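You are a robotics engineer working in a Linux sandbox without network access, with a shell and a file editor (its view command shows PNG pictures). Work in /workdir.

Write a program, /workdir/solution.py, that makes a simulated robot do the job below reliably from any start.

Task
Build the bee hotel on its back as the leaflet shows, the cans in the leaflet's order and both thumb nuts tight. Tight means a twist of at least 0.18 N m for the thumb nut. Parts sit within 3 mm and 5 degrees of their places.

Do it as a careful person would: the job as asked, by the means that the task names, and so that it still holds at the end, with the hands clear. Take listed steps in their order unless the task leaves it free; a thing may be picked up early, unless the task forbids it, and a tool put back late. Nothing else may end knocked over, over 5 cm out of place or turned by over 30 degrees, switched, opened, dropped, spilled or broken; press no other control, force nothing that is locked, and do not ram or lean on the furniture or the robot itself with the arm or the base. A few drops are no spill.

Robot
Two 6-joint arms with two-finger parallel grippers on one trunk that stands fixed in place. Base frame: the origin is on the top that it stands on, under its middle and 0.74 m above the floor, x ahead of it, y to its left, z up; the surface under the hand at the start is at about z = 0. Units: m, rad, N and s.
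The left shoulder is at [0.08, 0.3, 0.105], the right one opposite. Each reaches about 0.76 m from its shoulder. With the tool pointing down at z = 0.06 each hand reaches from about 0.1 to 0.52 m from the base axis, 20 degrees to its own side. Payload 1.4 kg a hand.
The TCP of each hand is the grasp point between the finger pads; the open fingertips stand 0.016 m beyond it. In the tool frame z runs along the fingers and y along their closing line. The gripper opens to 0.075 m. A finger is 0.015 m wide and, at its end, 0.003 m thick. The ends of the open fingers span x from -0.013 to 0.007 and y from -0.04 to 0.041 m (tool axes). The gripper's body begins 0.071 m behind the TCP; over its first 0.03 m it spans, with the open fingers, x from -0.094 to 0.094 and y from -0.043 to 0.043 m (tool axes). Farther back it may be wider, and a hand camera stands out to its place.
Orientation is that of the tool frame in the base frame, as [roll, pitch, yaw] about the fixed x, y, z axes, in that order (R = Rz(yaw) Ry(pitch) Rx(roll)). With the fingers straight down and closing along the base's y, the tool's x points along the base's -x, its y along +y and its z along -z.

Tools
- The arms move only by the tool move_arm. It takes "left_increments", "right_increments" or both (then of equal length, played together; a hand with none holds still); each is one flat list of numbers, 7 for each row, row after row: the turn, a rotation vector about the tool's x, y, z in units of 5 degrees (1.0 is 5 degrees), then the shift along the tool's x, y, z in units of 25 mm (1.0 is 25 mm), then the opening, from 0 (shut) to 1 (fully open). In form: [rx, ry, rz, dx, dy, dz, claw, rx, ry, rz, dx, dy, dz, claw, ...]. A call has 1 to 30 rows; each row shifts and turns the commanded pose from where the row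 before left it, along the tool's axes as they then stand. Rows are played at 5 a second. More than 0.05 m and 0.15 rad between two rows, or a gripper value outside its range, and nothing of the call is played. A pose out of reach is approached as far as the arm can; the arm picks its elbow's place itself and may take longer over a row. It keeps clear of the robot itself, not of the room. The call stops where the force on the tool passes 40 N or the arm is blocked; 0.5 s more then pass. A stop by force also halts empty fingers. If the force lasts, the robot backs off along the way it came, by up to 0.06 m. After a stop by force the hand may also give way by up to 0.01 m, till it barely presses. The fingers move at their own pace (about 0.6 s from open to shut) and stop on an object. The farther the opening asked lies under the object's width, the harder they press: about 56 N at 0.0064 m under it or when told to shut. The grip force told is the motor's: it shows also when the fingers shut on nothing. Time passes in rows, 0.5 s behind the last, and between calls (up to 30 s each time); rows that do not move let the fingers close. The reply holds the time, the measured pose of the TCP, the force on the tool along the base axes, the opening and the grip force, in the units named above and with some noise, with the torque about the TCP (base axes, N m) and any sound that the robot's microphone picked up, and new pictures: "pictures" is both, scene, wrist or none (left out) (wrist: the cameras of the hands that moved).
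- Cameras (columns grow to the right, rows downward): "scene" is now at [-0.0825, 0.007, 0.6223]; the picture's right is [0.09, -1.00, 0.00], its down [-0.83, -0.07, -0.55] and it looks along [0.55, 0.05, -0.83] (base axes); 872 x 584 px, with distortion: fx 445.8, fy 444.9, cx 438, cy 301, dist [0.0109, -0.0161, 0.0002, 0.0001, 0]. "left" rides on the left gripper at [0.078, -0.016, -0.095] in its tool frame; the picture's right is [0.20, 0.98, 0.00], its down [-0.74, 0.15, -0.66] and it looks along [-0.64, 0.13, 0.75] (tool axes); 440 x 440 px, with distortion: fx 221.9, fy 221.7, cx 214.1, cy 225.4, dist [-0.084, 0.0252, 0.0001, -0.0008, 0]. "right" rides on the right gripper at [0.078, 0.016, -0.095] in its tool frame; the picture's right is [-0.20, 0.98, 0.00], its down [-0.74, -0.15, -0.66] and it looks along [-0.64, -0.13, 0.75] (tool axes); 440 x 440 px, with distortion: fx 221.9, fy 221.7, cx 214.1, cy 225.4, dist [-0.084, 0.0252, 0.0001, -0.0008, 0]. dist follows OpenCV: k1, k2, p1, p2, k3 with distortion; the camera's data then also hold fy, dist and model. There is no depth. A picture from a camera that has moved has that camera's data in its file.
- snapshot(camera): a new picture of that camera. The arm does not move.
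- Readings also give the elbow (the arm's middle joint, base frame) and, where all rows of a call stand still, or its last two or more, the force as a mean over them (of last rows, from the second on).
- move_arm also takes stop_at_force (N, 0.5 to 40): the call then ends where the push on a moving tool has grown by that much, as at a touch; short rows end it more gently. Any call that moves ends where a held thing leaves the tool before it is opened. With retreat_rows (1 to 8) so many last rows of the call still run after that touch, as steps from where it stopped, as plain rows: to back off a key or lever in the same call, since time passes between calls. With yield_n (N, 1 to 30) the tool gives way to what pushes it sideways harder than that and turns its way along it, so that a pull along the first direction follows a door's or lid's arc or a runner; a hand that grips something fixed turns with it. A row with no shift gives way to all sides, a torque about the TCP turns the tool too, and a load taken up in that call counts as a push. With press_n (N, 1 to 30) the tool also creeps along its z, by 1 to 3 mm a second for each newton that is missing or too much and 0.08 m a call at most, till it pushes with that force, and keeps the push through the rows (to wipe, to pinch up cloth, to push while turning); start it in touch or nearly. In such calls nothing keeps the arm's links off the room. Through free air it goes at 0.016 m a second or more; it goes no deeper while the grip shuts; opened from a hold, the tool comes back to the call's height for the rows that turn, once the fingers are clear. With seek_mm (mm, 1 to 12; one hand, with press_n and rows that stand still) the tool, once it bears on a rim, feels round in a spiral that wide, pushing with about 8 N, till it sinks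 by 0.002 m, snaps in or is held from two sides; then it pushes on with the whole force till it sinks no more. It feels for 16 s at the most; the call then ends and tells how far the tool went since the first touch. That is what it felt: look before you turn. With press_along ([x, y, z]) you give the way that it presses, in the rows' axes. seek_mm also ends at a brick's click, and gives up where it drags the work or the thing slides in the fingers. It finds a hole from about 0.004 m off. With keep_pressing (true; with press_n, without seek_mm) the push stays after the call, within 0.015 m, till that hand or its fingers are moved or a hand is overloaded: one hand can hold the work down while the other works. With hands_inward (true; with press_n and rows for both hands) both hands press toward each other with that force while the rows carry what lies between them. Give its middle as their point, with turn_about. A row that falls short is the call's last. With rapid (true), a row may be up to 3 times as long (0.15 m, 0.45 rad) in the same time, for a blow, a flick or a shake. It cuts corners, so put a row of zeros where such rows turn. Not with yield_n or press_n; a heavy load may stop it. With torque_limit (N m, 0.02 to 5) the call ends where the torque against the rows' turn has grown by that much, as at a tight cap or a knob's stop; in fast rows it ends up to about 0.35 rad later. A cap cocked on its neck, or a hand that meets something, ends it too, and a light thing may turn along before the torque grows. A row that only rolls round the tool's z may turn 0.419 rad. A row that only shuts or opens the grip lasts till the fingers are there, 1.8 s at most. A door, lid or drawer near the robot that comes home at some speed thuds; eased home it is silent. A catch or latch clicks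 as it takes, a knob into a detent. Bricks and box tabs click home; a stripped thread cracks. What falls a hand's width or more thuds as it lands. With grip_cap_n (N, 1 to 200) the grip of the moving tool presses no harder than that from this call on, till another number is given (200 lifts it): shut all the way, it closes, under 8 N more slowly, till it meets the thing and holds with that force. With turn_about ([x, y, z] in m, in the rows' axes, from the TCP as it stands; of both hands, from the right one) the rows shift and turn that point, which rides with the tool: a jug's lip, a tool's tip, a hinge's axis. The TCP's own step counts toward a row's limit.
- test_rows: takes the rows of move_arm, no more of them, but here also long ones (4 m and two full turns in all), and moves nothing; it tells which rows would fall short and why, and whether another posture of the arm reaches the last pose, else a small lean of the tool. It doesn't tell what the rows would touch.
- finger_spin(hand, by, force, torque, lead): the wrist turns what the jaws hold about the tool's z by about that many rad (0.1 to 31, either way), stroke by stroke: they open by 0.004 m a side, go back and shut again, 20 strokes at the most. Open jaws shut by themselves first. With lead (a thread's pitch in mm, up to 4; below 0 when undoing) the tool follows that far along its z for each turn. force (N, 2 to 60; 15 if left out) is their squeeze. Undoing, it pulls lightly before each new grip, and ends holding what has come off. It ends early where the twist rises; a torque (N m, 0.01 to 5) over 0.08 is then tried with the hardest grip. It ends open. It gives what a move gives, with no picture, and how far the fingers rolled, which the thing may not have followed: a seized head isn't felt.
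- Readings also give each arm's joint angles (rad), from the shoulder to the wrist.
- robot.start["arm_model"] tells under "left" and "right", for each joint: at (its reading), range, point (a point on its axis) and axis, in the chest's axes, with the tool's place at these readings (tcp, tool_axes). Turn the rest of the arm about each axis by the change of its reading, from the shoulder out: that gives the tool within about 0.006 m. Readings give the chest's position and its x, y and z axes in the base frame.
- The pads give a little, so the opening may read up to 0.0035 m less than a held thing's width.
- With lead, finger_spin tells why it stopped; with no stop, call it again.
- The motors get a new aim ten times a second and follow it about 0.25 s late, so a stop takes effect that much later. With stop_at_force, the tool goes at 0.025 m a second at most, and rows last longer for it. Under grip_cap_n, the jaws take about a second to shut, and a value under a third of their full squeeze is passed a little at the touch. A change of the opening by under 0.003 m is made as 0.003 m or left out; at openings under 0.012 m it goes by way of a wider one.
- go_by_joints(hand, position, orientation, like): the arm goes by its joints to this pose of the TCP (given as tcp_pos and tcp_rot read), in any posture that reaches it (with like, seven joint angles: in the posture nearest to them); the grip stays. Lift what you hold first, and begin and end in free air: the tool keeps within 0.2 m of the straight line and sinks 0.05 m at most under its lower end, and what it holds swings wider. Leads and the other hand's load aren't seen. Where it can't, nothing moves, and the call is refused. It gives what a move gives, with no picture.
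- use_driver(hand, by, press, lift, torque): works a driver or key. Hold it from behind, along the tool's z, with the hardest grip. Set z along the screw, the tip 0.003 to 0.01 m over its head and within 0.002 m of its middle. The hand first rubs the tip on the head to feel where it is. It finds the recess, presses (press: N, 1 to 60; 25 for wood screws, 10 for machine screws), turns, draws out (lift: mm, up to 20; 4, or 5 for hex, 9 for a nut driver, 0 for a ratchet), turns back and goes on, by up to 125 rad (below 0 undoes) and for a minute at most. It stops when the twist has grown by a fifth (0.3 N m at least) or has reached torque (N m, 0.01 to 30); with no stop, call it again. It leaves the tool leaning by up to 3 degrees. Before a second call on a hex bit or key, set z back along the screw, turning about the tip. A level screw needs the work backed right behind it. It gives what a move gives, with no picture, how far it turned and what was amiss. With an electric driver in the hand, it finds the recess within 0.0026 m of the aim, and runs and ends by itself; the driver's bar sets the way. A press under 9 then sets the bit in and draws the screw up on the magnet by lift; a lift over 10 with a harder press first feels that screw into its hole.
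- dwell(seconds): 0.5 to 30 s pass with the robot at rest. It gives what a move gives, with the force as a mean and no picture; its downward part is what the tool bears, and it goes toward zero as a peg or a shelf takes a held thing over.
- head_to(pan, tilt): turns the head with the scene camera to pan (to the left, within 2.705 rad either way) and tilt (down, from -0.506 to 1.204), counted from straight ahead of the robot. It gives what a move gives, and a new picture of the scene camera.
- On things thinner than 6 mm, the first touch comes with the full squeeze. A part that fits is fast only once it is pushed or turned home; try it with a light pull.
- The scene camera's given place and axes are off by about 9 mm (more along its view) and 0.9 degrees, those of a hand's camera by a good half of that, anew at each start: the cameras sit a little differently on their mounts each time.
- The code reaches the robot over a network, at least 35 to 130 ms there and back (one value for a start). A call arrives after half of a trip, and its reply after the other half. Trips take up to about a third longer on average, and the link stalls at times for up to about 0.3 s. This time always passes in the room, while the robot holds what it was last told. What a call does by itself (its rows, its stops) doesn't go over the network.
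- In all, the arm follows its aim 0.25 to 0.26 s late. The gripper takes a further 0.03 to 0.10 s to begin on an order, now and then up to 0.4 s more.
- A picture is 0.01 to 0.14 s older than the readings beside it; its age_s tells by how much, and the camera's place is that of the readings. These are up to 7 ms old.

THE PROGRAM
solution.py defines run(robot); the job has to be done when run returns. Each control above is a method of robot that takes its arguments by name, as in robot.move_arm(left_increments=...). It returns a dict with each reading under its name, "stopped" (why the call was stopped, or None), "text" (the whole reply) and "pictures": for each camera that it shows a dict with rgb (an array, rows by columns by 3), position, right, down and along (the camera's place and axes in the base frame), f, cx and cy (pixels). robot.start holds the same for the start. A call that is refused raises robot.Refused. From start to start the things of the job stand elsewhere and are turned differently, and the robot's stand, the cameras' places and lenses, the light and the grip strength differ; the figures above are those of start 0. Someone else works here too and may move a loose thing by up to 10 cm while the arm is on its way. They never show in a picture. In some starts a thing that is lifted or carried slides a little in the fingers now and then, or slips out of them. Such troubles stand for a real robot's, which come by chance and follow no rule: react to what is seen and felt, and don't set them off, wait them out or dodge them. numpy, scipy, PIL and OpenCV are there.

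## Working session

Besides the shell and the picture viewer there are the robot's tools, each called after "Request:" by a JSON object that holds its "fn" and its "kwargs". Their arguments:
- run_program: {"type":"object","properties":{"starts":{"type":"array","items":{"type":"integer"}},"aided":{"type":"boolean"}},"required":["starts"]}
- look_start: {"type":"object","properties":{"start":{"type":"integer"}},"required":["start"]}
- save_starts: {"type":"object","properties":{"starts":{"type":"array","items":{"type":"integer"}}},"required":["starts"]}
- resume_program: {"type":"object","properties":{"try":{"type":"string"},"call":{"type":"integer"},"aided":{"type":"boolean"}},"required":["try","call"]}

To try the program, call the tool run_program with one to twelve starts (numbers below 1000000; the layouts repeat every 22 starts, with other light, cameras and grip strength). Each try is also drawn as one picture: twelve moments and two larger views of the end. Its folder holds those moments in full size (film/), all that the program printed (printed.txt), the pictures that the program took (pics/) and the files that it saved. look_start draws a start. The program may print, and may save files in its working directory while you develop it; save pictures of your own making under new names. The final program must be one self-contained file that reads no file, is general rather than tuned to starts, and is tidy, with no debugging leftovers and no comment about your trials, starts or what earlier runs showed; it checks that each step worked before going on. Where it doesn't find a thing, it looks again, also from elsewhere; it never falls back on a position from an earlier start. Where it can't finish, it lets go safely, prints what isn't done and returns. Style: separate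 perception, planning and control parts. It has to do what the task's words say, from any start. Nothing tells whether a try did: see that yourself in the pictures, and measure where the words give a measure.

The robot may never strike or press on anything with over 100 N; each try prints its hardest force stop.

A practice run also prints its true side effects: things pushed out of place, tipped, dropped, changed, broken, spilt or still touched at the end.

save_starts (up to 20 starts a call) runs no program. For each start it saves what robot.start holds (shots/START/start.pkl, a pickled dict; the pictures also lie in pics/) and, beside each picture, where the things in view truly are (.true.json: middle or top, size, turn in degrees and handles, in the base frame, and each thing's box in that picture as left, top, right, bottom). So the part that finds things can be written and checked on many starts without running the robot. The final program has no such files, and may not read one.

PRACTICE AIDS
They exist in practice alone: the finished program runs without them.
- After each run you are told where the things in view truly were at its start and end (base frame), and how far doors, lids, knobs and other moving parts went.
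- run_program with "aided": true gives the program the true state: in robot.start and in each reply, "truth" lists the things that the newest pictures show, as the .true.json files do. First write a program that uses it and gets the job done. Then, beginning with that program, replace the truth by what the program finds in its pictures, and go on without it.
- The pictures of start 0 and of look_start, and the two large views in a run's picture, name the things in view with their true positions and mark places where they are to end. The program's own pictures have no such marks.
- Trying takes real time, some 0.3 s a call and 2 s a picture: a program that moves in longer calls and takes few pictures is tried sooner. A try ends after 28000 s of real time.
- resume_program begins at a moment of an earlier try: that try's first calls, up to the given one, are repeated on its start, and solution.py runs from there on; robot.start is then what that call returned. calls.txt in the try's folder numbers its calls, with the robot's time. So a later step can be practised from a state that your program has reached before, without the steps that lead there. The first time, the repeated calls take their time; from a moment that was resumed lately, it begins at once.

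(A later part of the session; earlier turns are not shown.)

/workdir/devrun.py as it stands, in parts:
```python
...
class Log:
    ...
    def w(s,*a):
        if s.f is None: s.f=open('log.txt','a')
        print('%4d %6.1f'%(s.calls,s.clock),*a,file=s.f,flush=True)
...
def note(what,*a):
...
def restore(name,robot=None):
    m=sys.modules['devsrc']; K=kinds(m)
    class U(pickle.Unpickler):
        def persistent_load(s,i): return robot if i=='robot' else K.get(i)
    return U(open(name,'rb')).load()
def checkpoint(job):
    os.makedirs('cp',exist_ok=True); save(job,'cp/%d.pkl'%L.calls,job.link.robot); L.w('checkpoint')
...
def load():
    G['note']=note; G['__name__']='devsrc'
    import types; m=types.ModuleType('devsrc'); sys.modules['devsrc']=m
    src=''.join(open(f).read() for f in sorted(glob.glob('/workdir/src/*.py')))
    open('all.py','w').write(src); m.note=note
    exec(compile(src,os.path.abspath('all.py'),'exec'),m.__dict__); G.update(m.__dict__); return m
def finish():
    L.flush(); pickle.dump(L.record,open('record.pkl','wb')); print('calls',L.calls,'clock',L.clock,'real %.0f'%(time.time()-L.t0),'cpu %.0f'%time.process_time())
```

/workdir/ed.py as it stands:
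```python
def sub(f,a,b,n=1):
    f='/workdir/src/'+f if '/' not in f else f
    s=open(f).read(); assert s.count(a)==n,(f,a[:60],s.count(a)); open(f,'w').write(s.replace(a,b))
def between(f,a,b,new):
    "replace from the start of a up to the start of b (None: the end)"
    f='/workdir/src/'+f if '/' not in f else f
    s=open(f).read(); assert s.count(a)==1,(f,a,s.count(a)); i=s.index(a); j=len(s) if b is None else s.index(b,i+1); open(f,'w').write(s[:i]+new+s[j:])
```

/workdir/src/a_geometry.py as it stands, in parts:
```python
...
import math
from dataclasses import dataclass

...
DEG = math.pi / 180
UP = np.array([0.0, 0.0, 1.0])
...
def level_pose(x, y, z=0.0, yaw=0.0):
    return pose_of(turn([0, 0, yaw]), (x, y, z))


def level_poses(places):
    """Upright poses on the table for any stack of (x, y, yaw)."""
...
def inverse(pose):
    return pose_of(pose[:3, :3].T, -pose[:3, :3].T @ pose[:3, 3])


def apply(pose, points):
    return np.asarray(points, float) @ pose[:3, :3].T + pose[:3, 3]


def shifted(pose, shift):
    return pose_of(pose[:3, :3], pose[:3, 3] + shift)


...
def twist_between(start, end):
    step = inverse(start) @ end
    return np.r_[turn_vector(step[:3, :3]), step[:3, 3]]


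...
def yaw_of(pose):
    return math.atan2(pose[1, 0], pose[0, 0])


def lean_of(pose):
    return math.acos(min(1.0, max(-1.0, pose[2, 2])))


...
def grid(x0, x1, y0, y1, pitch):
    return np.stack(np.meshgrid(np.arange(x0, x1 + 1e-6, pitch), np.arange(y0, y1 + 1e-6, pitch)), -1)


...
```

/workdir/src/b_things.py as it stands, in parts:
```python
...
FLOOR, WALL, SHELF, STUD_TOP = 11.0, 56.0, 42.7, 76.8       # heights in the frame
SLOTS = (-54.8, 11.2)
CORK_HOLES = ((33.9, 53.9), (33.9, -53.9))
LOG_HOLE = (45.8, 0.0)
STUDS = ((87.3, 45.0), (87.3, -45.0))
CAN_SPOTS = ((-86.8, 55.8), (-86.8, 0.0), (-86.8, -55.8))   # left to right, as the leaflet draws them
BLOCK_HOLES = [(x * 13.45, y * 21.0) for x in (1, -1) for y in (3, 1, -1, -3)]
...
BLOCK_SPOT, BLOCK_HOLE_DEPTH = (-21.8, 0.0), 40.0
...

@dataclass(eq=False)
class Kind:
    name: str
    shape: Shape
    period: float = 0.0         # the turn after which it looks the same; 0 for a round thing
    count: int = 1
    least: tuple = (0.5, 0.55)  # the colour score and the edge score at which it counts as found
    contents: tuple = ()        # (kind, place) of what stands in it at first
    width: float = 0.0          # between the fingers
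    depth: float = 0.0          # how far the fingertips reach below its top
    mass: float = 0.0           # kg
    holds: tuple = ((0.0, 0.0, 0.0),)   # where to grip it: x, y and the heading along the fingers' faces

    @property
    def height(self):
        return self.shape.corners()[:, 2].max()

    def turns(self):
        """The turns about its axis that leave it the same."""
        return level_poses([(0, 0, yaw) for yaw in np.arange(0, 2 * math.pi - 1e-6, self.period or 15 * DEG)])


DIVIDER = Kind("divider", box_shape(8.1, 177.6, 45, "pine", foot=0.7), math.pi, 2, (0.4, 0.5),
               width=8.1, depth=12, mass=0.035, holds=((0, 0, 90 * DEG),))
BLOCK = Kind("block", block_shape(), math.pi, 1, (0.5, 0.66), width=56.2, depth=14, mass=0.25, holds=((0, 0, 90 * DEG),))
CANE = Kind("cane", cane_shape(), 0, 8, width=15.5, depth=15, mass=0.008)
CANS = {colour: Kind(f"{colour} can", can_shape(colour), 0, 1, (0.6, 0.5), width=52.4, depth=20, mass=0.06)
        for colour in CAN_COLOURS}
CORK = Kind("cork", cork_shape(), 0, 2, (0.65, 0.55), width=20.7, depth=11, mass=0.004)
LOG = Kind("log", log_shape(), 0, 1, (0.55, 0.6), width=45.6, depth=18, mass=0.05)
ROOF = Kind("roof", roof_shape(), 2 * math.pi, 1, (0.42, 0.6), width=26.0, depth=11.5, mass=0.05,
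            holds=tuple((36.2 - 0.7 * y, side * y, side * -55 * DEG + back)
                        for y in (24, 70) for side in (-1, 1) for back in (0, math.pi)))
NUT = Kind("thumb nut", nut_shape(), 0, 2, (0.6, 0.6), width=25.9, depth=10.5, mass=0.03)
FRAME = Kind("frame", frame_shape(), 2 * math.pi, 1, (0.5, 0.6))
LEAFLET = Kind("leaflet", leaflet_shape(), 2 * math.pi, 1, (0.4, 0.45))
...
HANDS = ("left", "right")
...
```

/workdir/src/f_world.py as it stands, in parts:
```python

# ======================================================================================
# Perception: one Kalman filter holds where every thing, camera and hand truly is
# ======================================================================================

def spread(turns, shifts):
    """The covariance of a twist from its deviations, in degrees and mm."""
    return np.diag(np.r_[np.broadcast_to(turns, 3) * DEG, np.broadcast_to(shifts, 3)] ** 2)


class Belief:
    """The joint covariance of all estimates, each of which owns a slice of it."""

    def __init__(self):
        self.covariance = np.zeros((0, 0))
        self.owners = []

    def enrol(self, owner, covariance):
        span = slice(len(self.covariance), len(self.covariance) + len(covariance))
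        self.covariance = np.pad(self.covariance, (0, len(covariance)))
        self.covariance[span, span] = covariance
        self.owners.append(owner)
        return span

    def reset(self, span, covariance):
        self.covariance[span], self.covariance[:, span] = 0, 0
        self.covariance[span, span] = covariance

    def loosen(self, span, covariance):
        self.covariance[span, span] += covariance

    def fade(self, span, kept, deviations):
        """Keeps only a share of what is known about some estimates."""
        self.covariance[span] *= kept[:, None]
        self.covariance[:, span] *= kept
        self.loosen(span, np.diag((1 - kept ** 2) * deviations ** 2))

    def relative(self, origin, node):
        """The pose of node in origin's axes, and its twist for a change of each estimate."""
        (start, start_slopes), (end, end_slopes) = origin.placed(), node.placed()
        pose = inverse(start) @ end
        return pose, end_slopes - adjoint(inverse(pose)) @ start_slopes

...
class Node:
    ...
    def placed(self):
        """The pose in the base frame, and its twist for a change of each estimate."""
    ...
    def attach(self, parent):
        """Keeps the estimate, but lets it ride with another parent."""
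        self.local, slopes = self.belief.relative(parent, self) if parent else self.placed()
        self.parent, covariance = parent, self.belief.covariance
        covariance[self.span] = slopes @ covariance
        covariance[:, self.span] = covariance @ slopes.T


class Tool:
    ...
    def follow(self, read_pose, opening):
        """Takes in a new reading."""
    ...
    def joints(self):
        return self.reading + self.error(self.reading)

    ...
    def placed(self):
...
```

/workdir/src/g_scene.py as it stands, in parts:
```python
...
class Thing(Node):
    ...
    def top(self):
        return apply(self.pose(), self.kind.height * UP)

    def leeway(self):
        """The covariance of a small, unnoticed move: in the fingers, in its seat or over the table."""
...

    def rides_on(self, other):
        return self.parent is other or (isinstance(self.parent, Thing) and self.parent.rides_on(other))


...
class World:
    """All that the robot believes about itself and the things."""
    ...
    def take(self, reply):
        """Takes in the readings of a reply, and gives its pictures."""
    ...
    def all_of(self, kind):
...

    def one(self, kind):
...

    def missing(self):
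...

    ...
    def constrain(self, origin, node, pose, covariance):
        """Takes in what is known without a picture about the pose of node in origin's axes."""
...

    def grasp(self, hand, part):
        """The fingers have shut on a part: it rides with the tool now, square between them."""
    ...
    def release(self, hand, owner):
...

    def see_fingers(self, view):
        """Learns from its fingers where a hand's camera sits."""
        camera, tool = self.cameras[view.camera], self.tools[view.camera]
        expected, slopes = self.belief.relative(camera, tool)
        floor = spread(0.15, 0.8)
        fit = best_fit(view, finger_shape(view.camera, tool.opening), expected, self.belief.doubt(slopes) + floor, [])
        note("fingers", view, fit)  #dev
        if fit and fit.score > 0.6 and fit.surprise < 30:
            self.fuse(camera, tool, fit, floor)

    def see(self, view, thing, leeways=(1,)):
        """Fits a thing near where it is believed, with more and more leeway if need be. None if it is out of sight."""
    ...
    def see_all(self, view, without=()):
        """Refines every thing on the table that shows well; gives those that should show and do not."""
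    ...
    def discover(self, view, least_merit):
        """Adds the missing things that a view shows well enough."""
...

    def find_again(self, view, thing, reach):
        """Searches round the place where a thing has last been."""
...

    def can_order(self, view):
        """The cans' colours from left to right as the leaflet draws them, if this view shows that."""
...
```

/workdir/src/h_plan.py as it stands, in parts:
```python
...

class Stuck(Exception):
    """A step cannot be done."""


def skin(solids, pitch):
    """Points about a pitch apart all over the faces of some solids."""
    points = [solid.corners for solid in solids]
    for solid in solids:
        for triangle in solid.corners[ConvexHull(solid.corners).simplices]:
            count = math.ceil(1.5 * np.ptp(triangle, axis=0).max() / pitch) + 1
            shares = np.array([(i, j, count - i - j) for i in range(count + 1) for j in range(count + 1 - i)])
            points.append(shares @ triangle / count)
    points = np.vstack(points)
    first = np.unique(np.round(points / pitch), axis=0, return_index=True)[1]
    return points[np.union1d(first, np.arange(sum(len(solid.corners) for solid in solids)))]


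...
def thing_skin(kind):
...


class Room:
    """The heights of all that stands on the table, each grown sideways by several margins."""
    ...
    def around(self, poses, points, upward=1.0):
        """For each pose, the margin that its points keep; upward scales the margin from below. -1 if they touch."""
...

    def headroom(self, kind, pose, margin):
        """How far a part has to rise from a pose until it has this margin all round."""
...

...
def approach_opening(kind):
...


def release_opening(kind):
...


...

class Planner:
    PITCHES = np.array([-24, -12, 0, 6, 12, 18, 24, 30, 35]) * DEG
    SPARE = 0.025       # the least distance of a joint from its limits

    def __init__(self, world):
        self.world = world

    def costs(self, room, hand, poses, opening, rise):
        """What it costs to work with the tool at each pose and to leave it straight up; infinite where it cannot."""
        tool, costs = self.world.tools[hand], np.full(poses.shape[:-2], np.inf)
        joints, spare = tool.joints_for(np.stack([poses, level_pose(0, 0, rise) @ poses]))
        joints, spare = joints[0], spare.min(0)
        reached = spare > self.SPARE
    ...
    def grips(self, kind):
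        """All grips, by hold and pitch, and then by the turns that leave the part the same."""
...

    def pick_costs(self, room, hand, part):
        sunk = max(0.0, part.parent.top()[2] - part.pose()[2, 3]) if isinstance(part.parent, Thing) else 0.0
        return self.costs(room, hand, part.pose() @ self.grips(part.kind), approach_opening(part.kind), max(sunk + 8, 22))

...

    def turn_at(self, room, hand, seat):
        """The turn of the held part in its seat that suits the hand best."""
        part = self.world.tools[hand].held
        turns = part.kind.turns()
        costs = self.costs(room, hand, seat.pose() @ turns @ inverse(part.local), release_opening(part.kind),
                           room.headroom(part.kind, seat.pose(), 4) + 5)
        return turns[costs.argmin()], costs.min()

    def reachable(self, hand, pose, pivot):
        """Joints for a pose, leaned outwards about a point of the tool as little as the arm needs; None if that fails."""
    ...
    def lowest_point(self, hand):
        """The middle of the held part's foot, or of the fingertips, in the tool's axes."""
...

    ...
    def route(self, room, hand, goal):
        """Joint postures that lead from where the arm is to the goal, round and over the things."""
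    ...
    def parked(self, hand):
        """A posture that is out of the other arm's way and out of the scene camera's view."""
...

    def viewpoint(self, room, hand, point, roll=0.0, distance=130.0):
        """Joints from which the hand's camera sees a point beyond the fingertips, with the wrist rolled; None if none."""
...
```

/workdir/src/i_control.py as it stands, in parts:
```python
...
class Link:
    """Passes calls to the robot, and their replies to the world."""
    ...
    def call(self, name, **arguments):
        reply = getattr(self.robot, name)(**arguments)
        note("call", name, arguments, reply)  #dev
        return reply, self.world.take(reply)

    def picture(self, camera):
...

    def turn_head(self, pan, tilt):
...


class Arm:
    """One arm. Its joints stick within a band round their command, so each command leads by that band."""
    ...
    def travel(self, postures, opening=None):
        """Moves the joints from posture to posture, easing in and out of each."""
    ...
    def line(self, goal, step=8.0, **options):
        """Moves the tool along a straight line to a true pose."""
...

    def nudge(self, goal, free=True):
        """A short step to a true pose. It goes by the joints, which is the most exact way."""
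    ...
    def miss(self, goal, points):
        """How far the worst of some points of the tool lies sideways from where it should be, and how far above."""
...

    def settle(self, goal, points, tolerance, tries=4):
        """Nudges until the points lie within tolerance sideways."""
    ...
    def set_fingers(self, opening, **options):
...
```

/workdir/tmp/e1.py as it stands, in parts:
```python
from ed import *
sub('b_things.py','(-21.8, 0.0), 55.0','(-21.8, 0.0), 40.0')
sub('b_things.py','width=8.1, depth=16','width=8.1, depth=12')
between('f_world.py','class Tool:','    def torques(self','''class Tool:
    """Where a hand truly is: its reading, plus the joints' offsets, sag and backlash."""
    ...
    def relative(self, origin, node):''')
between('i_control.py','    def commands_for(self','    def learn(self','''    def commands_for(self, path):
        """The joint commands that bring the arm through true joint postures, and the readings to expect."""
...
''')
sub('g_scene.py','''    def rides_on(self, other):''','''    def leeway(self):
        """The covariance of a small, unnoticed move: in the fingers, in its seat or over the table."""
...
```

View /workdir/tmp/a.png

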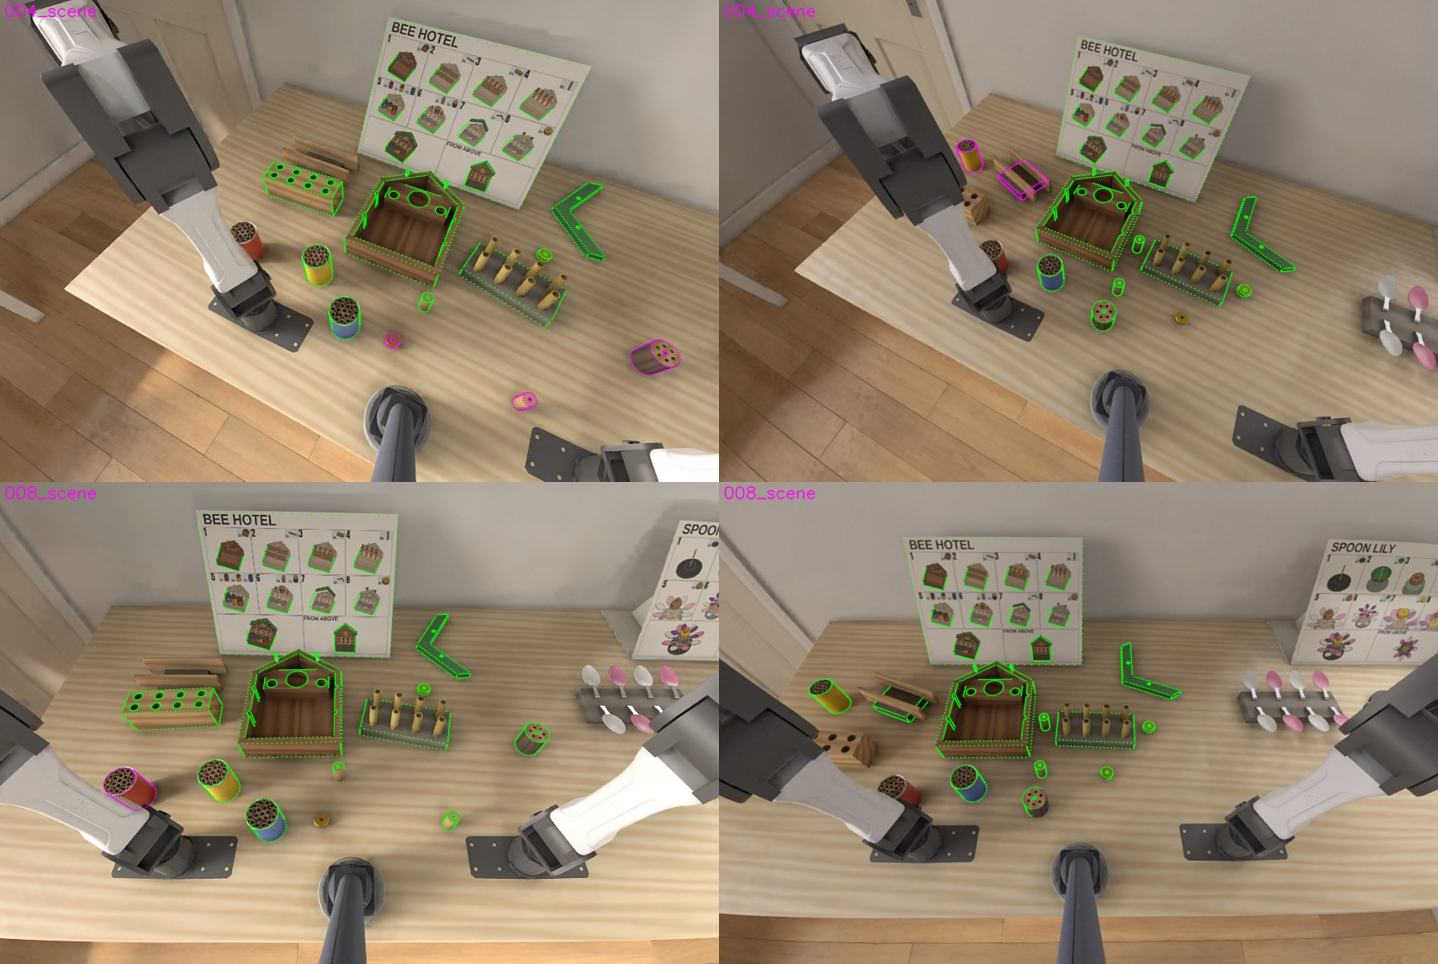

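```bash
cd /workdir; cat > tmp/e2.py <<'EOF'
from ed import *
sub('b_things.py','''    mass: float = 0.0           # kg
''','''    mass: float = 0.0           # kg
    lead_in: float = 2.0        # how far off sideways it still finds its seat
''')
sub('b_things.py','depth=12, mass=0.035,','depth=12, mass=0.035, lead_in=1.0,')
sub('b_things.py','depth=11.5, mass=0.05,','depth=11.5, mass=0.05, lead_in=1.0,')
sub('b_things.py','depth=10.5, mass=0.03)','depth=10.5, mass=0.03, lead_in=1.0)')
sub('b_things.py','depth=15, mass=0.008)','depth=15, mass=0.008, lead_in=1.6)')
sub('b_things.py','''    def turns(self):''','''    @property
    def foot(self):
        """The corners of its foot; just the middle for a round thing."""
        corners = self.shape.corners()
        return corners[corners[:, 2] < 0.1] if self.period else np.zeros((1, 3))

    def turns(self):''')
sub('f_world.py','''        (start, start_slopes), (end, end_slopes) = origin.placed(), node.placed()
''','''        if origin is None:
            return node.placed()
        (start, start_slopes), (end, end_slopes) = origin.placed(), node.placed()
''')
sub('f_world.py','self.belief.relative(parent, self) if parent else self.placed()','self.belief.relative(parent, self)')
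sub('g_scene.py','''    def see_fingers(self, view):''','''    def settle(self, part, local=None):
        """A part stands flat in its seat, or else on the table."""
        if local is None:
            local = level_pose(*part.local[:2, 3], 0, yaw_of(part.local))
            self.constrain(None, part, local, spread((0.05, 0.05, 100), (100, 100, 0.15)))
        else:
            self.constrain(part.parent, part, local, spread((0.3, 0.3, 0.6 if part.kind.period else 100), (1.0, 1.0, 0.3)))

    def see_fingers(self, view):''')
sub('g_scene.py','''    def rides_on(self, other):''','''    def root(self):
        """What stands on the table and carries this thing."""
        return self.parent.root() if isinstance(self.parent, Thing) else self

    def sunk(self):
        """How deep it stands in its holder."""
        return max(0.0, self.parent.top()[2] - self.pose()[2, 3]) if isinstance(self.parent, Thing) else 0.0

    def rides_on(self, other):''')

between('h_plan.py','class Stuck(Exception):','def skin(','''class Stuck(Exception):
    """The job cannot go on."""


class Setback(Exception):
    """A step has failed, and has to be planned afresh."""


''')
between('h_plan.py','@dataclass\nclass Seat:','class Planner:','''@dataclass(eq=False)
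class Seat:
    """Where a part belongs, and how far it goes down from the rim to get there. No owner means the table."""
    owner: Thing
    local: np.ndarray
    depth: float = 0.0
    part: Thing = None

    def pose(self):
        return self.owner.pose() @ self.local if self.owner else self.local


@dataclass
class Move:
    hand: str
    grip: np.ndarray    # the tool in the part's axes
    cost: float
    part: Thing = None
    seat: Seat = None


''')
between('h_plan.py','    def pick_costs(self','    def turn_at(self','''    def pick_costs(self, room, kind, pose, sunk=0.0):
        """For each hand, the cost of each grip."""
        return {hand: self.costs(room, hand, pose @ self.grips(kind), approach_opening(kind), max(sunk + 8, 22))
                for hand in HANDS}

    def place_costs(self, room, kind, seat):
        rise = room.headroom(kind, seat.pose(), 4) + 6
        return {hand: self.costs(room, hand, seat.pose() @ self.grips(kind), release_opening(kind), rise) for hand in HANDS}

    def best_move(self, kind, picks, places):
        """The hand and the grip that suit both ends of a move best."""
        leaning = np.tile((self.PITCHES / (20 * DEG)) ** 2, len(kind.holds))
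        totals = np.array([picks[hand] + (places[hand].min(1) + leaning)[:, None] for hand in HANDS])
        hand, *grip = np.unravel_index(totals.argmin(), totals.shape)
        return Move(HANDS[hand], self.grips(kind)[tuple(grip)], totals.min())

    def table_seats(self, room, kind):
        """Free places between the arms, where a part can change hands."""
        yaws = np.arange(0, kind.period - 0.1, 30 * DEG) if kind.period else [0.0]
        poses = level_poses([(*place, yaw) for place in grid(110, 410, -220, 260, 20).reshape(-1, 2) for yaw in yaws])
        kept = room.around(level_pose(0, 0, 1) @ poses, thing_skin(kind), 0.0)
        free = np.random.default_rng(0).permutation(np.flatnonzero(kept >= 18))
        return [Seat(None, poses[index]) for index in free[:120]]

    def onward(self, room, kind, stop, places):
        """The cost of taking a part from a stop on the table to its seat."""
        return self.best_move(kind, self.pick_costs(room, kind, stop.pose()), places).cost

    def next_move(self, parts, seats):
        """Shares the parts out among the seats, and gives the next move: straight there, or by way of the table."""
        kind, room = parts[0].kind, Room(self.world)
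        picks = [self.pick_costs(room, kind, part.pose(), part.sunk()) for part in parts]
        places = [self.place_costs(room, kind, seat) for seat in seats]
        moves = [[self.best_move(kind, pick, place) for place in places] for pick in picks]
        costs = np.array([[min(move.cost, 30) for move in row] for row in moves])
        pairs = sorted(zip(*linear_sum_assignment(costs ** 2)), key=lambda pair: (costs[pair] > self.FAIR, -costs[pair]))
        for i, j in pairs:
            best = replace(moves[i][j], part=parts[i], seat=seats[j])
            if best.cost > self.FAIR:
                for stop in self.table_seats(Room(self.world, [parts[i]]), kind):
                    first = self.best_move(kind, picks[i], self.pick_costs(room, kind, stop.pose()))
                    if first.cost + 3 < best.cost:
                        cost = first.cost + 3 + self.onward(room, kind, stop, places[j])
                        best = replace(first, cost=cost, part=parts[i], seat=stop) if cost < best.cost else best
            if best.cost < np.inf:
                return best
        raise Setback(f"no hand can bring the {kind.name} to its place")

    def stop_for(self, hand, seat):
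        """A place on the table for the held part, from which it can go on to its seat."""
        room, kind = Room(self.world), self.world.tools[hand].held.kind
        places, stops = self.place_costs(room, kind, seat), self.table_seats(room, kind)
        costs = [self.turn_at(room, hand, stop)[1] + min(self.onward(room, kind, stop, places), 50) for stop in stops]
        if min(costs, default=np.inf) == np.inf:
            raise Stuck(f"there is no place to put the {kind.name} down")
        return stops[np.argmin(costs)]

''')
sub('h_plan.py','''    SPARE = 0.025       # the least distance of a joint from its limits
''','''    SPARE = 0.025       # the least distance of a joint from its limits
    FAIR = 6.0          # a move that costs more is worth a change of grip
''')
sub('a_geometry.py','from dataclasses import dataclass','from dataclasses import dataclass, replace')
sub('i_control.py','''        note("call", name, arguments, reply)  #dev
        return reply, self.world.take(reply)
''','''        note("call", name, arguments, reply)  #dev
        return reply, self.world.take(reply)
''')
open('/workdir/src/j_job.py','w').write('''

# ======================================================================================
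# Control: looking, picking and placing
# ======================================================================================

class Hands:
    """The skills from which the job is put together."""

    def __init__(self, robot):
        self.world = World(robot.start)
        note("world", self.world)  #dev
        self.link = Link(robot, self.world)
        self.planner = Planner(self.world)
        self.arms = {hand: Arm(self.link, hand, robot.start) for hand in HANDS}
        self.dice = np.random.default_rng(0)

    def holder(self):
        return next((hand for hand in HANDS if self.world.tools[hand].held), None)

    def check(self, hand, reply):
        """Raises a setback if the held part has gone, or the hand has met something."""
        tool = self.world.tools[hand]
        if tool.held and tool.opening < 0.7 * tool.held.kind.width - 1:
            raise Setback(f"the {tool.held.kind.name} has slipped out")
        if reply["stopped"]:
            raise Setback(f"the {hand} hand was stopped: {reply['stopped']}")

    def go(self, hand, goal, opening=None):
        self.check(hand, self.arms[hand].travel(self.planner.route(Room(self.world), hand, goal), opening))

    def park(self, hand):
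        goal = self.planner.parked(hand)
        if np.abs(goal - self.world.tools[hand].joints()).max() > 0.1:
            self.go(hand, goal)

    def make_way(self, hand):
        self.park(HANDS[1 - HANDS.index(hand)])

    def rise(self, hand, height):
        """Lifts the hand straight up, leaning it only where the arm is too short."""
        arm, pivot = self.arms[hand], self.planner.lowest_point(hand)
        start = arm.tool.pose()
        steps = np.linspace(0, height, 2 + int(height / 10))[1:]
        path = [self.planner.reachable(hand, shifted(start, step * UP), pivot) for step in steps]
        return arm.follow([joints for joints in path if joints is not None] or [arm.tool.joints()])

    def approach(self, hand, pose, opening=None):
        self.make_way(hand)
        goal = self.planner.reachable(hand, pose, self.planner.lowest_point(hand))
        if goal is None:
            raise Setback(f"the {hand} hand cannot get there")
        if opening is not None and abs(opening - self.arms[hand].opening) > 1:
            self.arms[hand].set_fingers(opening)
        self.go(hand, goal)

    def look(self, hand, things=(), leeways=(1,)):
        """Takes a picture with a hand. Gives, for each of the things, whether it is where it is believed."""
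        view = self.link.picture(hand)
        self.world.see_all(view, things)
        return [self.world.see(view, thing, leeways) for thing in things]

    def glance(self):
        """Checks the table with the head camera, and finds what has been moved."""
        view = self.link.picture("scene")
        for thing in self.world.see_all(view):
            if thing.kind is not LEAFLET:
                self.world.find_again(view, thing, 130)

    def look_for(self, hand, thing):
        """Searches round the place where a thing has been, with the hand's camera and then with the head's."""
        if not any(self.world.find_again(self.link.picture(camera), thing, 130) for camera in (hand, "scene")):
            self.park(hand)
            self.world.find_again(self.link.picture("scene"), thing, 200)
        raise Setback(f"the {thing.kind.name} has moved")

    def pick(self, hand, part, grip):
        arm, kind, world = self.arms[hand], part.kind, self.world
        tips = np.array([(0, -kind.width / 2, 10), (0, kind.width / 2, 10)])
        spare = (approach_opening(kind) - kind.width) / 2

        def above(height):
            return shifted(part.pose() @ grip, height * UP)

        def look():
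            seen = self.look(hand, list(dict.fromkeys([part.root(), part])), (1, 3))
            note("pick", kind.name, hand, seen, part.pose(), "pitch", (math.pi - lean_of(grip)) / DEG)  #dev
            if not any(seen):
                self.look_for(hand, part.root())

        self.approach(hand, above(kind.depth + 25), approach_opening(kind))
        look()
        if self.planner.costs(Room(world), hand, above(0)[None], approach_opening(kind), 8)[0] == np.inf:
            raise Setback(f"there is no room round the {kind.name}")
        arm.settle(above(kind.depth + 6), tips, 0.3 * spare)
        look()
        self.check(hand, arm.line(above(4)))
        arm.settle(above(0), tips, 1.2, 3)
        if arm.miss(above(0), tips)[1] > 3:
            raise Setback(f"the fingers do not get down beside the {kind.name}")
        arm.set_fingers(0)
        note("width", arm.tool.opening)  #dev
        if not -4 < arm.tool.opening - kind.width < 2:
            arm.set_fingers(approach_opening(kind))
            raise Setback(f"the fingers have missed the {kind.name}")
        sunk = part.sunk()
        world.grasp(hand, part)
        self.check(hand, self.rise(hand, sunk + 14))
        seen = self.look(hand, [part], (1, 3))
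        note("held", seen, inverse(part.local))  #dev

    def place(self, hand, seat):
        arm, world = self.arms[hand], self.world
        part = arm.tool.held
        kind, room = part.kind, Room(world)
        twist = self.planner.turn_at(room, hand, seat)[0]
        clear = max(room.headroom(kind, seat.pose(), 6), seat.depth)
        anchors = [seat.owner] if seat.owner else []

        def above(height, offset=np.eye(4)):
            return shifted(seat.pose() @ offset @ twist @ inverse(part.local), height * UP)

        def foot():
            return apply(part.local, kind.foot)

        def height():
            """Of the highest point of the part's foot, over its seat."""
            return apply(inverse(seat.pose()) @ part.pose(), kind.foot)[:, 2].max()

        def look():
            world.belief.loosen(part.span, 0.01 * part.leeway())
            *seen, _ = self.look(hand, [*anchors, part], (1, 3))
            if False in seen:
                self.rise(hand, clear + 15 - min(height(), clear))
                self.look_for(hand, seat.owner.root())

        def enters(offset):
            for _ in range(2):
                look()
                if arm.settle(above(seat.depth + 2, offset), foot(), 0.55 * kind.lead_in, 3):
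                    break
            self.check(hand, arm.nudge(above(seat.depth - 4.5, offset), free=False))
            if kind.period:
                look()
            note("  enter", arm.miss(above(0), foot())[0], height() - seat.depth)  #dev
            return height() < seat.depth - 2

        note("place", kind.name, seat.pose(), "clear", clear)  #dev
        self.approach(hand, above(clear + 14))
        look()
        if self.planner.turn_at(Room(world), hand, seat)[1] == np.inf:
            raise Setback(f"the {kind.name} does not go in with this grip")
        arm.settle(above(clear + 8), foot(), 1.5)
        if clear > seat.depth + 4:
            look()
            self.check(hand, arm.line(above(seat.depth + 9)))
        for attempt in range(14 if seat.depth else 0):
            scatter = self.dice.normal(size=3) * kind.lead_in * min(0.2 * attempt, 0.8)
            if enters(level_pose(*scatter[:2], 0, scatter[2] / 100)):
                break
            arm.nudge(above(seat.depth + 6))
        if seat.depth and height() > seat.depth - 2:
            raise Setback(f"the {kind.name} does not go in")
        self.check(hand, arm.line(above(0), 6))
        for push in (2, 4, 7):
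            note("  down", height())  #dev
            if height() > 0.4 or push == 2:
                self.check(hand, arm.nudge(above(-push), free=False))
        note("  down", height())  #dev
        arm.nudge(shifted(arm.tool.pose(), 0.3 * UP), free=False)
        arm.set_fingers(release_opening(kind))
        world.release(hand, seat.owner)
        if not seat.owner:
            world.settle(part)
        self.check(hand, self.rise(hand, kind.depth + 18))
        seen = self.look(hand, [*anchors, part], (1, 3))
        note("placed", seen, twist_between(seat.pose() @ twist, part.pose()) / np.r_[DEG, DEG, DEG, 1, 1, 1])  #dev
        if seat.owner:
            offsets = apply(part.local, kind.foot) - apply(seat.local @ twist, kind.foot)
            if np.abs(offsets).max() > 2.7:
                raise Setback(f"the {kind.name} does not sit right")
            world.settle(part, seat.local @ twist)
            seat.part, part.fitted = part, True


# ======================================================================================
# The job
# ======================================================================================

class Job:
    def __init__(self, robot):
        self.hands = Hands(robot)
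        self.world, self.link, self.planner = self.hands.world, self.hands.link, self.hands.planner
        self.first_views = self.world.take(robot.start)
        self.colours = None

    def study(self, view, merit):
        """Refines the known things from a view, and adds the ones that it shows for the first time."""
        world = self.world
        if view.camera != "scene":
            world.see_fingers(view)
        world.see_all(view)
        world.discover(view, merit)
        if view.camera == "scene" and world.one(LEAFLET) and not self.colours:
            self.colours = world.can_order(view)

    def visit(self, hand, point, roll=0.0):
        """Studies a place with a hand's camera, if that hand can get there."""
        goal = self.planner.viewpoint(Room(self.world), hand, np.asarray(point, float), roll)
        if goal is not None:
            self.hands.make_way(hand)
            self.hands.go(hand, goal)
            self.study(self.link.picture(hand), 0.05)
        return goal is not None

    def look_round(self):
        """Goes over the table with the hands' cameras for as long as something is missing."""
        for reach, headings in ((370, (0, 30, 60)), (250, (-40, 10, 55, 95))):
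            for hand, side in zip(HANDS, (1, -1)):
                for heading in np.array(headings) * side * DEG:
                    point = self.world.tools[hand].linkage.base + (reach * math.cos(heading), reach * math.sin(heading), 40)
                    if self.world.missing() and self.visit(hand, point):
                        self.study(self.link.picture("scene"), 0.0)

    def survey(self):
        world = self.world
        for hand in HANDS:
            world.see_fingers(self.first_views[hand])
        world.discover(self.first_views["scene"], 0.15)
        for hand in HANDS:
            self.hands.park(hand)
        for pan, merit in ((0.45, 0.1), (-0.45, 0.1), (0.15, 0.0)):
            self.study(self.link.turn_head(pan, 1.0), merit)
        for hand in HANDS[::-1]:
            for roll in (0.0, -0.9, 0.9):
                self.visit(hand, apply(world.one(FRAME).pose(), (-20, 0, 40)), roll)
        self.look_round()
        note("survey", self.colours, [kind.name for kind in world.missing()])  #dev

    def recover(self):
        """Gets the hands clear after a setback."""
        for hand in HANDS:
            if self.world.tools[hand].pose()[2, 3] < 125:
                self.hands.rise(hand, 35)

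    def fill(self, kind, seats):
        """Brings a part to each seat."""
        hands, setbacks = self.hands, 0
        while open_seats := [seat for seat in seats if not seat.part]:
            try:
                if not hands.holder():
                    note("checkpoint", self)  #dev
                    hands.glance()
                    move = self.planner.next_move([part for part in self.world.all_of(kind) if not part.fitted], open_seats)
                    note("plan", kind.name, move.hand, move.cost, "direct" if move.seat.owner else "relay")  #dev
                    hands.pick(move.hand, move.part, move.grip)
                seat = move.seat
                if self.planner.turn_at(Room(self.world), move.hand, seat)[1] == np.inf:
                    seat = self.planner.stop_for(move.hand, open_seats[0])
                hands.place(move.hand, seat)
            except Setback as setback:
                print(f"Trying again: {setback}.")
                note("SETBACK", str(setback))  #dev
                setbacks += 1
                if setbacks > 3 + len(seats):
                    raise Stuck(str(setback))
                self.recover()

    def in_frame(self, x, y, rim):
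        return Seat(self.world.one(FRAME), level_pose(x, y, FLOOR), rim - FLOOR)

    def steps(self):
        block = self.world.one(BLOCK)
        return [(DIVIDER, [self.in_frame(x, 0, WALL) for x in SLOTS]),
                (BLOCK, [self.in_frame(*BLOCK_SPOT, WALL)]),
                (CANE, [Seat(block, level_pose(*hole, BLOCK.height - BLOCK_HOLE_DEPTH), BLOCK_HOLE_DEPTH) for hole in BLOCK_HOLES]),
                *((CANS[colour], [self.in_frame(*spot, WALL)]) for colour, spot in zip(self.colours, CAN_SPOTS)),
                (CORK, [self.in_frame(*hole, SHELF) for hole in CORK_HOLES]),
                (LOG, [self.in_frame(*LOG_HOLE, SHELF)]),
                (ROOF, [Seat(self.world.one(FRAME), level_pose(STUDS[0][0], 0, WALL), STUD_TOP - WALL)])]
''')
EOF
PYTHONPATH=. python3 tmp/e2.py
python3 - <<'EOF'
import sys; sys.path.insert(0,'/workdir')
from ed import *
between('i_control.py','    def settle(self','    def set_fingers','''    def settle(self, goal, points, tolerance, tries=4):
        """Nudges until the points lie within tolerance sideways; gives whether they do."""
        for _ in range(tries):
            self.nudge(goal)
            sideways, upward = self.miss(goal, points)
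            note("settle", self, sideways, upward)  #dev
            if sideways < tolerance and abs(upward) < 0.7 + tolerance:
                return True
        return False

''')
EOF
cat > solution.py <<'EOF'
import sys; sys.path.insert(0,'/workdir')
import devrun, traceback, pickle
from devrun import note,L,ps,np
def run(robot):
    m=devrun.load()
    try:
        job=m.Job(robot); job.survey()
        print(job.colours,[k.name for k in job.world.missing()])
        for kind,seats in job.steps(): job.fill(kind,seats)
        devrun.checkpoint(job)
    except Exception: traceback.print_exc()
    devrun.finish()
EOF
cat > offplan.py <<'EOF'
"offline: plan the whole job from the first checkpoint of runs"
import sys,glob,os,time; sys.path.insert(0,'/workdir'); os.chdir('/workdir/tmp')
import devrun; from devrun import np
m=devrun.load()
for run in sys.argv[1:]:
    cps=sorted(glob.glob('/workdir/runs/%s/cp/*.pkl'%run),key=lambda f:int(os.path.basename(f)[:-4]))
    old=devrun.restore(cps[0]); w=old.world; job=object.__new__(m.Job); job.world=w; job.planner=m.Planner(w); job.colours=old.colours
    if w.missing(): print(run,'missing'); continue
    out=[]; t=time.time()
    for kind,seats in job.steps():
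        s=kind.name[:5]+':'
        for _ in range(20):
            op=[x for x in seats if not x.part]
            if not op: break
            try: mv=job.planner.next_move([p for p in w.all_of(kind) if not p.fitted],op)
            except m.Setback: 
                s+=' FAIL'; mv=m.Move('x',np.eye(4),99,[p for p in w.all_of(kind) if not p.fitted][0],op[0])
            s+=' %s%.0f/%d%s'%(mv.hand[0],mv.cost,round(180-np.degrees(m.lean_of(mv.grip))),'' if mv.seat.owner else '*')
            mv.part.parent,mv.part.local=mv.seat.owner,mv.seat.local
            if mv.seat.owner: mv.seat.part=mv.part; mv.part.fitted=True
        out.append(s)
    print(run,' | '.join(out),'t%.0f'%(time.time()-t))
EOF
python3 offplan.py 013_start{0,1,2,3,6,8,9,10}
```

```text
013_start0 divid: l2/0 l2/0 | block: l2/6 | cane: r1/18 r1/18 l1/12 l1/12 l1/18 l1/6 r1/12 l1/12 | blue : l3/12 | yello: l5/0 | red c: l8/6 | cork: r1/12 l1/0 | log: r5/18 | roof: r1/12 t3
013_start1 divid: l1/12 l1/6 | block: l1/12 | cane: r2/24 r1/18 r1/18 r1/18 r1/12 r1/12 r1/18 r1/18 | blue : l3/12 | yello: l8/18 | red c: r6/35 | cork: r1/6 l1/6 | log: r3/12 | roof: r4/0* r2/18 t6
013_start2 divid: l2/6 l2/0 | block: l2/6 | cane: l2/24 r2/18 r1/18 l1/18 l1/18 l1/18 l1/12 l1/12 | blue : l3/12 | yello: l5/24 | red c: l7/0 | cork: l1/6 l1/0 | log: r6/0* l3/6 | roof: r2/18 t6
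013_start3 divid: l1/0 l1/0 | block: l1/0 | cane: r1/18 l1/18 r2/18 l1/6 l1/12 l1/0 l1/12 l1/6 | blue : l3/12 | yello: l4/0 | red c: l4/0 | cork: l1/0 l1/0 | log: l3/18 | roof: r4/12* l1/6 t3
013_start6 divid: l1/6 l1/0 | block: l1/0 | cane: l1/18 l1/18 l1/12 l1/12 l1/6 l1/6 l1/12 l1/6 | blue : l3/12 | yello: l6/18 | red c: l7/12 | cork: l1/6 l1/6 | log: l2/12 | roof: r4/35 t7
013_start8 divid: l3/12 l2/12 | block: l1/0 | cane: l1/6 l1/6 l1/12 l1/6 l1/6 l1/6 l1/6 l1/6 | blue : l3/18 | yello: l9/12 | red c: l5/12 | cork: l5/24 l3/24 | log: l3/18 | roof: l1/12 t5
013_start9 divid: l1/6 l1/0 | block: l1/0 | cane: l1/18 l1/18 l1/12 l1/12 l1/12 l1/6 l1/12 l1/18 | blue : l3/12 | yello: l7/12 | red c: l7/0 | cork: l1/6 r4/0* l1/0 | log: l3/18 | roof: r3/30 t7
013_start10 divid: l1/6 l1/0 | block: l1/6 | cane: l1/18 r1/18 r1/12 r1/18 r1/12 r1/6 r1/12 r1/6 | blue : l2/0 | yello: l8/6 | red c: r5/6 | cork: l1/0 r1/0 | log: r3/6 | roof: r1/12 t4
```

Request:
{"fn": "run_program", "kwargs": {"starts": [6,1,7]}}

```text
start 6: the program ran to its end; ended at 522 s after 483 calls; force stops 0; side effects: none; picture: runs/014_start6/film.png
truly, at the start (base frame, m): bee hotel frame middle [0.298, 0.262, 0.039], turned -90.0 degrees; divider board middle [0.427, 0.468, 0.031], turned -93.0 degrees; divider board middle [0.479, 0.466, 0.031], turned -93.0 degrees; cane block middle [0.326, 0.489, 0.031], turned -95.0 degrees; bamboo cane middle [0.312, 0.027, 0.042], turned -88.0 degrees; bamboo cane middle [0.354, 0.029, 0.042], turned -88.0 degrees; bamboo cane middle [0.314, -0.017, 0.042], turned -88.0 degrees; bamboo cane middle [0.356, -0.015, 0.042], turned -88.0 degrees; bamboo cane middle [0.316, -0.061, 0.042], turned -88.0 degrees; bamboo cane middle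 [0.358, -0.059, 0.042], turned -88.0 degrees; bamboo cane middle [0.318, -0.105, 0.042], turned -88.0 degrees; bamboo cane middle [0.36, -0.103, 0.042], turned -88.0 degrees; nesting can middle [0.099, 0.096, 0.036], turned -177.0 degrees; nesting can middle [0.195, 0.607, 0.036], turned -20.0 degrees; nesting can middle [0.183, 0.423, 0.036], turned -116.0 degrees; drilled log middle [0.231, -0.06, 0.027], turned -122.0 degrees
truly, at the end (base frame, m): bee hotel frame middle [0.319, 0.262, 0.039], turned -91.0 degrees; divider board middle [0.264, 0.264, 0.033], turned -91.0 degrees; cane block middle [0.299, 0.263, 0.041], turned 89.0 degrees; bamboo cane middle [0.285, 0.2, 0.068], turned -76.0 degrees; bamboo cane middle [0.233, 0.311, 0.018], turned 162.0 degrees; bamboo cane middle [0.285, 0.285, 0.068], turned -32.0 degrees; bamboo cane middle [0.313, 0.283, 0.068], turned -120.0 degrees; bamboo cane middle [0.312, 0.199, 0.068], turned -105.0 degrees; bamboo cane middle [0.358, -0.058, 0.042], turned -87.0 degrees; bamboo cane middle [0.285, 0.242, 0.068], turned -46.0 degrees; bamboo cane middle [0.313, 0.242, 0.068], turned -46.0 degrees; nesting can middle [0.099, 0.096, 0.036], turned -177.0 degrees; nesting can middle [0.195, 0.607, 0.036], turned -20.0 degrees; nesting can middle [0.183, 0.423, 0.036], turned -116.0 degrees; drilled log middle [0.231, -0.06, 0.027], turned -122.0 degrees; drilled cork middle [0.442, 0.061, 0.023], turned 64.0 degrees
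['blue', 'yellow', 'red'] []
Trying again: the cane does not sit right.
Trying again: the fingers have missed the cane.
Trying again: the fingers have missed the cane.
Trying again: the fingers have missed the cane.
Trying again: the fingers have missed the cane.
Trying again: the fingers have missed the cane.
Trying again: the fingers have missed the cane.
Trying again: the fingers have missed the cane.
Trying again: the fingers have missed the cane.
Trying again: the fingers have missed the cane.
Trying again: the fingers have missed the cane.
Trying again: the fingers have missed the cane.
Traceback (most recent call last):
  File "/workdir/runs/014_start6/all.py", line 1997, in fill
    hands.pick(move.hand, move.part, move.grip)
    ~~~~~~~~~~^^^^^^^^^^^^^^^^^^^^^^^^^^^^^^^^^
  File "/workdir/runs/014_start6/all.py", line 1846, in pick
    raise Setback(f"the fingers have missed the {kind.name}")
devsrc.Setback: the fingers have missed the cane

During handling of the above exception, another exception occurred:

Traceback (most recent call last):
  File "solution.py", line 9, in run
    for kind,seats in job.steps(): job.fill(kind,seats)
                                   ~~~~~~~~^^^^^^^^^^^^
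  File "/workdir/runs/014_start6/all.py", line 2007, in fill
    raise Stuck(str(setback))
devsrc.Stuck: the fingers have missed the cane
calls 483 clock 522.3 real 470 cpu 43

start 1: the program ran to its end; ended at 481 s after 415 calls; force stops 0; side effects: bh cane7 is still touched; picture: runs/014_start1/film.png
truly, at the start (base frame, m): bee hotel frame middle [0.384, 0.003, 0.039], turned -90.0 degrees; divider board middle [0.439, 0.261, 0.031], turned -77.0 degrees; divider board middle [0.49, 0.272, 0.031], turned -77.0 degrees; cane block middle [0.337, 0.219, 0.031], turned 111.0 degrees; bamboo cane middle [0.303, -0.155, 0.042], turned -96.0 degrees; bamboo cane middle [0.345, -0.159, 0.042], turned -96.0 degrees; bamboo cane middle [0.299, -0.199, 0.042], turned -96.0 degrees; bamboo cane middle [0.34, -0.203, 0.042], turned -96.0 degrees; bamboo cane middle [0.294, -0.242, 0.042], turned -96.0 degrees; bamboo cane middle [0.336, -0.247, 0.042], turned -96.0 degrees; bamboo cane middle [0.29, -0.286, 0.042], turned -96.0 degrees; bamboo cane middle [0.332, -0.29, 0.042], turned -96.0 degrees; nesting can middle [0.167, 0.122, 0.036], turned -86.0 degrees; nesting can middle [0.27, 0.385, 0.036], turned 106.0 degrees; nesting can middle [0.076, 0.139, 0.036], turned -121.0 degrees; drilled log middle [0.307, -0.418, 0.027], turned -72.0 degrees
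truly, at the end (base frame, m): bee hotel frame middle [0.384, 0.003, 0.039], turned -90.0 degrees; divider board middle [0.329, 0.003, 0.033], turned -90.0 degrees; divider board middle [0.395, 0.002, 0.033], turned -91.0 degrees; cane block middle [0.362, 0.004, 0.041], turned 89.0 degrees; bamboo cane middle [0.349, 0.066, 0.068], turned -61.0 degrees; bamboo cane middle [0.348, 0.024, 0.068], turned -105.0 degrees; bamboo cane middle [0.376, 0.024, 0.068], turned -76.0 degrees; bamboo cane middle [0.375, -0.017, 0.068], turned -31.0 degrees; bamboo cane middle [0.375, -0.059, 0.068], turned -60.0 degrees; bamboo cane middle [0.376, 0.066, 0.068], turned -102.0 degrees; bamboo cane middle [0.348, -0.018, 0.068], turned -76.0 degrees; bamboo cane middle [0.349, -0.059, 0.136], turned -76.0 degrees; nesting can middle [0.167, 0.122, 0.036], turned -86.0 degrees; nesting can middle [0.27, 0.385, 0.036], turned 106.0 degrees; nesting can middle [0.076, 0.139, 0.036], turned -121.0 degrees; drilled cork middle [0.11, -0.048, 0.023], turned 139.0 degrees
['blue', 'yellow', 'red'] []
Trying again: the divider does not go in with this grip.
Trying again: the cane does not sit right.
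Trying again: the frame has moved.
Trying again: the frame has moved.
Trying again: the frame has moved.
Trying again: the frame has moved.
Trying again: the frame has moved.
Trying again: the frame has moved.
Trying again: the frame has moved.
Trying again: the frame has moved.
Trying again: the frame has moved.
Trying again: the frame has moved.
Trying again: the frame has moved.
Traceback (most recent call last):
  File "/workdir/runs/014_start1/all.py", line 2001, in fill
    hands.place(move.hand, seat)
    ~~~~~~~~~~~^^^^^^^^^^^^^^^^^
  File "/workdir/runs/014_start1/all.py", line 1891, in place
    look()
    ~~~~^^
  File "/workdir/runs/014_start1/all.py", line 1876, in look
    self.look_for(hand, seat.owner.root())
    ~~~~~~~~~~~~~^^^^^^^^^^^^^^^^^^^^^^^^^
  File "/workdir/runs/014_start1/all.py", line 1816, in look_for
    raise Setback(f"the {thing.kind.name} has moved")
devsrc.Setback: the frame has moved

During handling of the above exception, another exception occurred:

Traceback (most recent call last):
  File "solution.py", line 9, in run
    for kind,seats in job.steps(): job.fill(kind,seats)
                                   ~~~~~~~~^^^^^^^^^^^^
  File "/workdir/runs/014_start1/all.py", line 2007, in fill
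    raise Stuck(str(setback))
devsrc.Stuck: the frame has moved
calls 415 clock 480.8 real 436 cpu 45

start 7: the program ran to its end; ended at 497 s after 436 calls; force stops 0; side effects: bh cane1 is still touched; picture: runs/014_start7/film.png
truly, at the start (base frame, m): bee hotel frame middle [0.375, 0.21, 0.039], turned -90.0 degrees; divider board middle [0.382, 0.453, 0.031], turned -112.0 degrees; divider board middle [0.43, 0.433, 0.031], turned -112.0 degrees; cane block middle [0.256, 0.551, 0.031], turned 86.0 degrees; bamboo cane middle [0.297, 0.028, 0.042], turned -93.0 degrees; bamboo cane middle [0.339, 0.026, 0.042], turned -93.0 degrees; bamboo cane middle [0.295, -0.016, 0.042], turned -93.0 degrees; bamboo cane middle [0.337, -0.018, 0.042], turned -93.0 degrees; bamboo cane middle [0.293, -0.06, 0.042], turned -93.0 degrees; bamboo cane middle [0.335, -0.062, 0.042], turned -93.0 degrees; bamboo cane middle [0.29, -0.104, 0.042], turned -93.0 degrees; bamboo cane middle [0.332, -0.106, 0.042], turned -93.0 degrees; nesting can middle [0.169, 0.225, 0.036], turned 9.0 degrees; nesting can middle [0.4, 0.606, 0.036], turned -158.0 degrees; drilled log middle [0.131, 0.086, 0.027], turned 55.0 degrees; drilled cork middle [0.33, 0.081, 0.023], turned -76.0 degrees
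truly, at the end (base frame, m): bee hotel frame middle [0.382, 0.205, 0.039], turned -87.0 degrees; divider board middle [0.327, 0.203, 0.033], turned 93.0 degrees; cane block middle [0.362, 0.204, 0.041], turned -87.0 degrees; bamboo cane middle [0.332, 0.204, 0.121], turned -40.0 degrees; bamboo cane middle [0.295, -0.016, 0.042], turned -93.0 degrees; bamboo cane middle [0.337, -0.018, 0.042], turned -93.0 degrees; bamboo cane middle [0.292, -0.06, 0.042], turned -93.0 degrees; bamboo cane middle [0.377, 0.184, 0.068], turned -56.0 degrees; bamboo cane middle [0.355, 0.21, 0.08], turned 177.0 degrees; bamboo cane middle [0.353, 0.141, 0.068], turned -53.0 degrees; nesting can middle [0.169, 0.225, 0.036], turned 9.0 degrees; nesting can middle [0.4, 0.606, 0.036], turned -158.0 degrees; nesting can middle [0.148, 0.358, 0.036], turned -99.0 degrees; drilled log middle [0.131, 0.086, 0.027], turned 55.0 degrees; drilled cork middle [0.33, 0.081, 0.023], turned -76.0 degrees; drilled cork middle [0.207, 0.082, 0.023], turned -96.0 degrees
['blue', 'yellow', 'red'] ['red can']
Trying again: the cane does not sit right.
Trying again: the cane does not sit right.
Trying again: the frame has moved.
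Trying again: the frame has moved.
Trying again: the frame has moved.
Trying again: the frame has moved.
Trying again: the frame has moved.
Trying again: the frame has moved.
Trying again: the frame has moved.
Trying again: the frame has moved.
Trying again: the frame has moved.
Trying again: the frame has moved.
Traceback (most recent call last):
  File "/workdir/runs/014_start7/all.py", line 2001, in fill
    hands.place(move.hand, seat)
    ~~~~~~~~~~~^^^^^^^^^^^^^^^^^
  File "/workdir/runs/014_start7/all.py", line 1891, in place
    look()
    ~~~~^^
  File "/workdir/runs/014_start7/all.py", line 1876, in look
    self.look_for(hand, seat.owner.root())
    ~~~~~~~~~~~~~^^^^^^^^^^^^^^^^^^^^^^^^^
  File "/workdir/runs/014_start7/all.py", line 1816, in look_for
    raise Setback(f"the {thing.kind.name} has moved")
devsrc.Setback: the frame has moved

During handling of the above exception, another exception occurred:

Traceback (most recent call last):
  File "solution.py", line 9, in run
    for kind,seats in job.steps(): job.fill(kind,seats)
                                   ~~~~~~~~^^^^^^^^^^^^
  File "/workdir/runs/014_start7/all.py", line 2007, in fill
    raise Stuck(str(setback))
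devsrc.Stuck: the frame has moved
calls 436 clock 496.7 real 510 cpu 58
```

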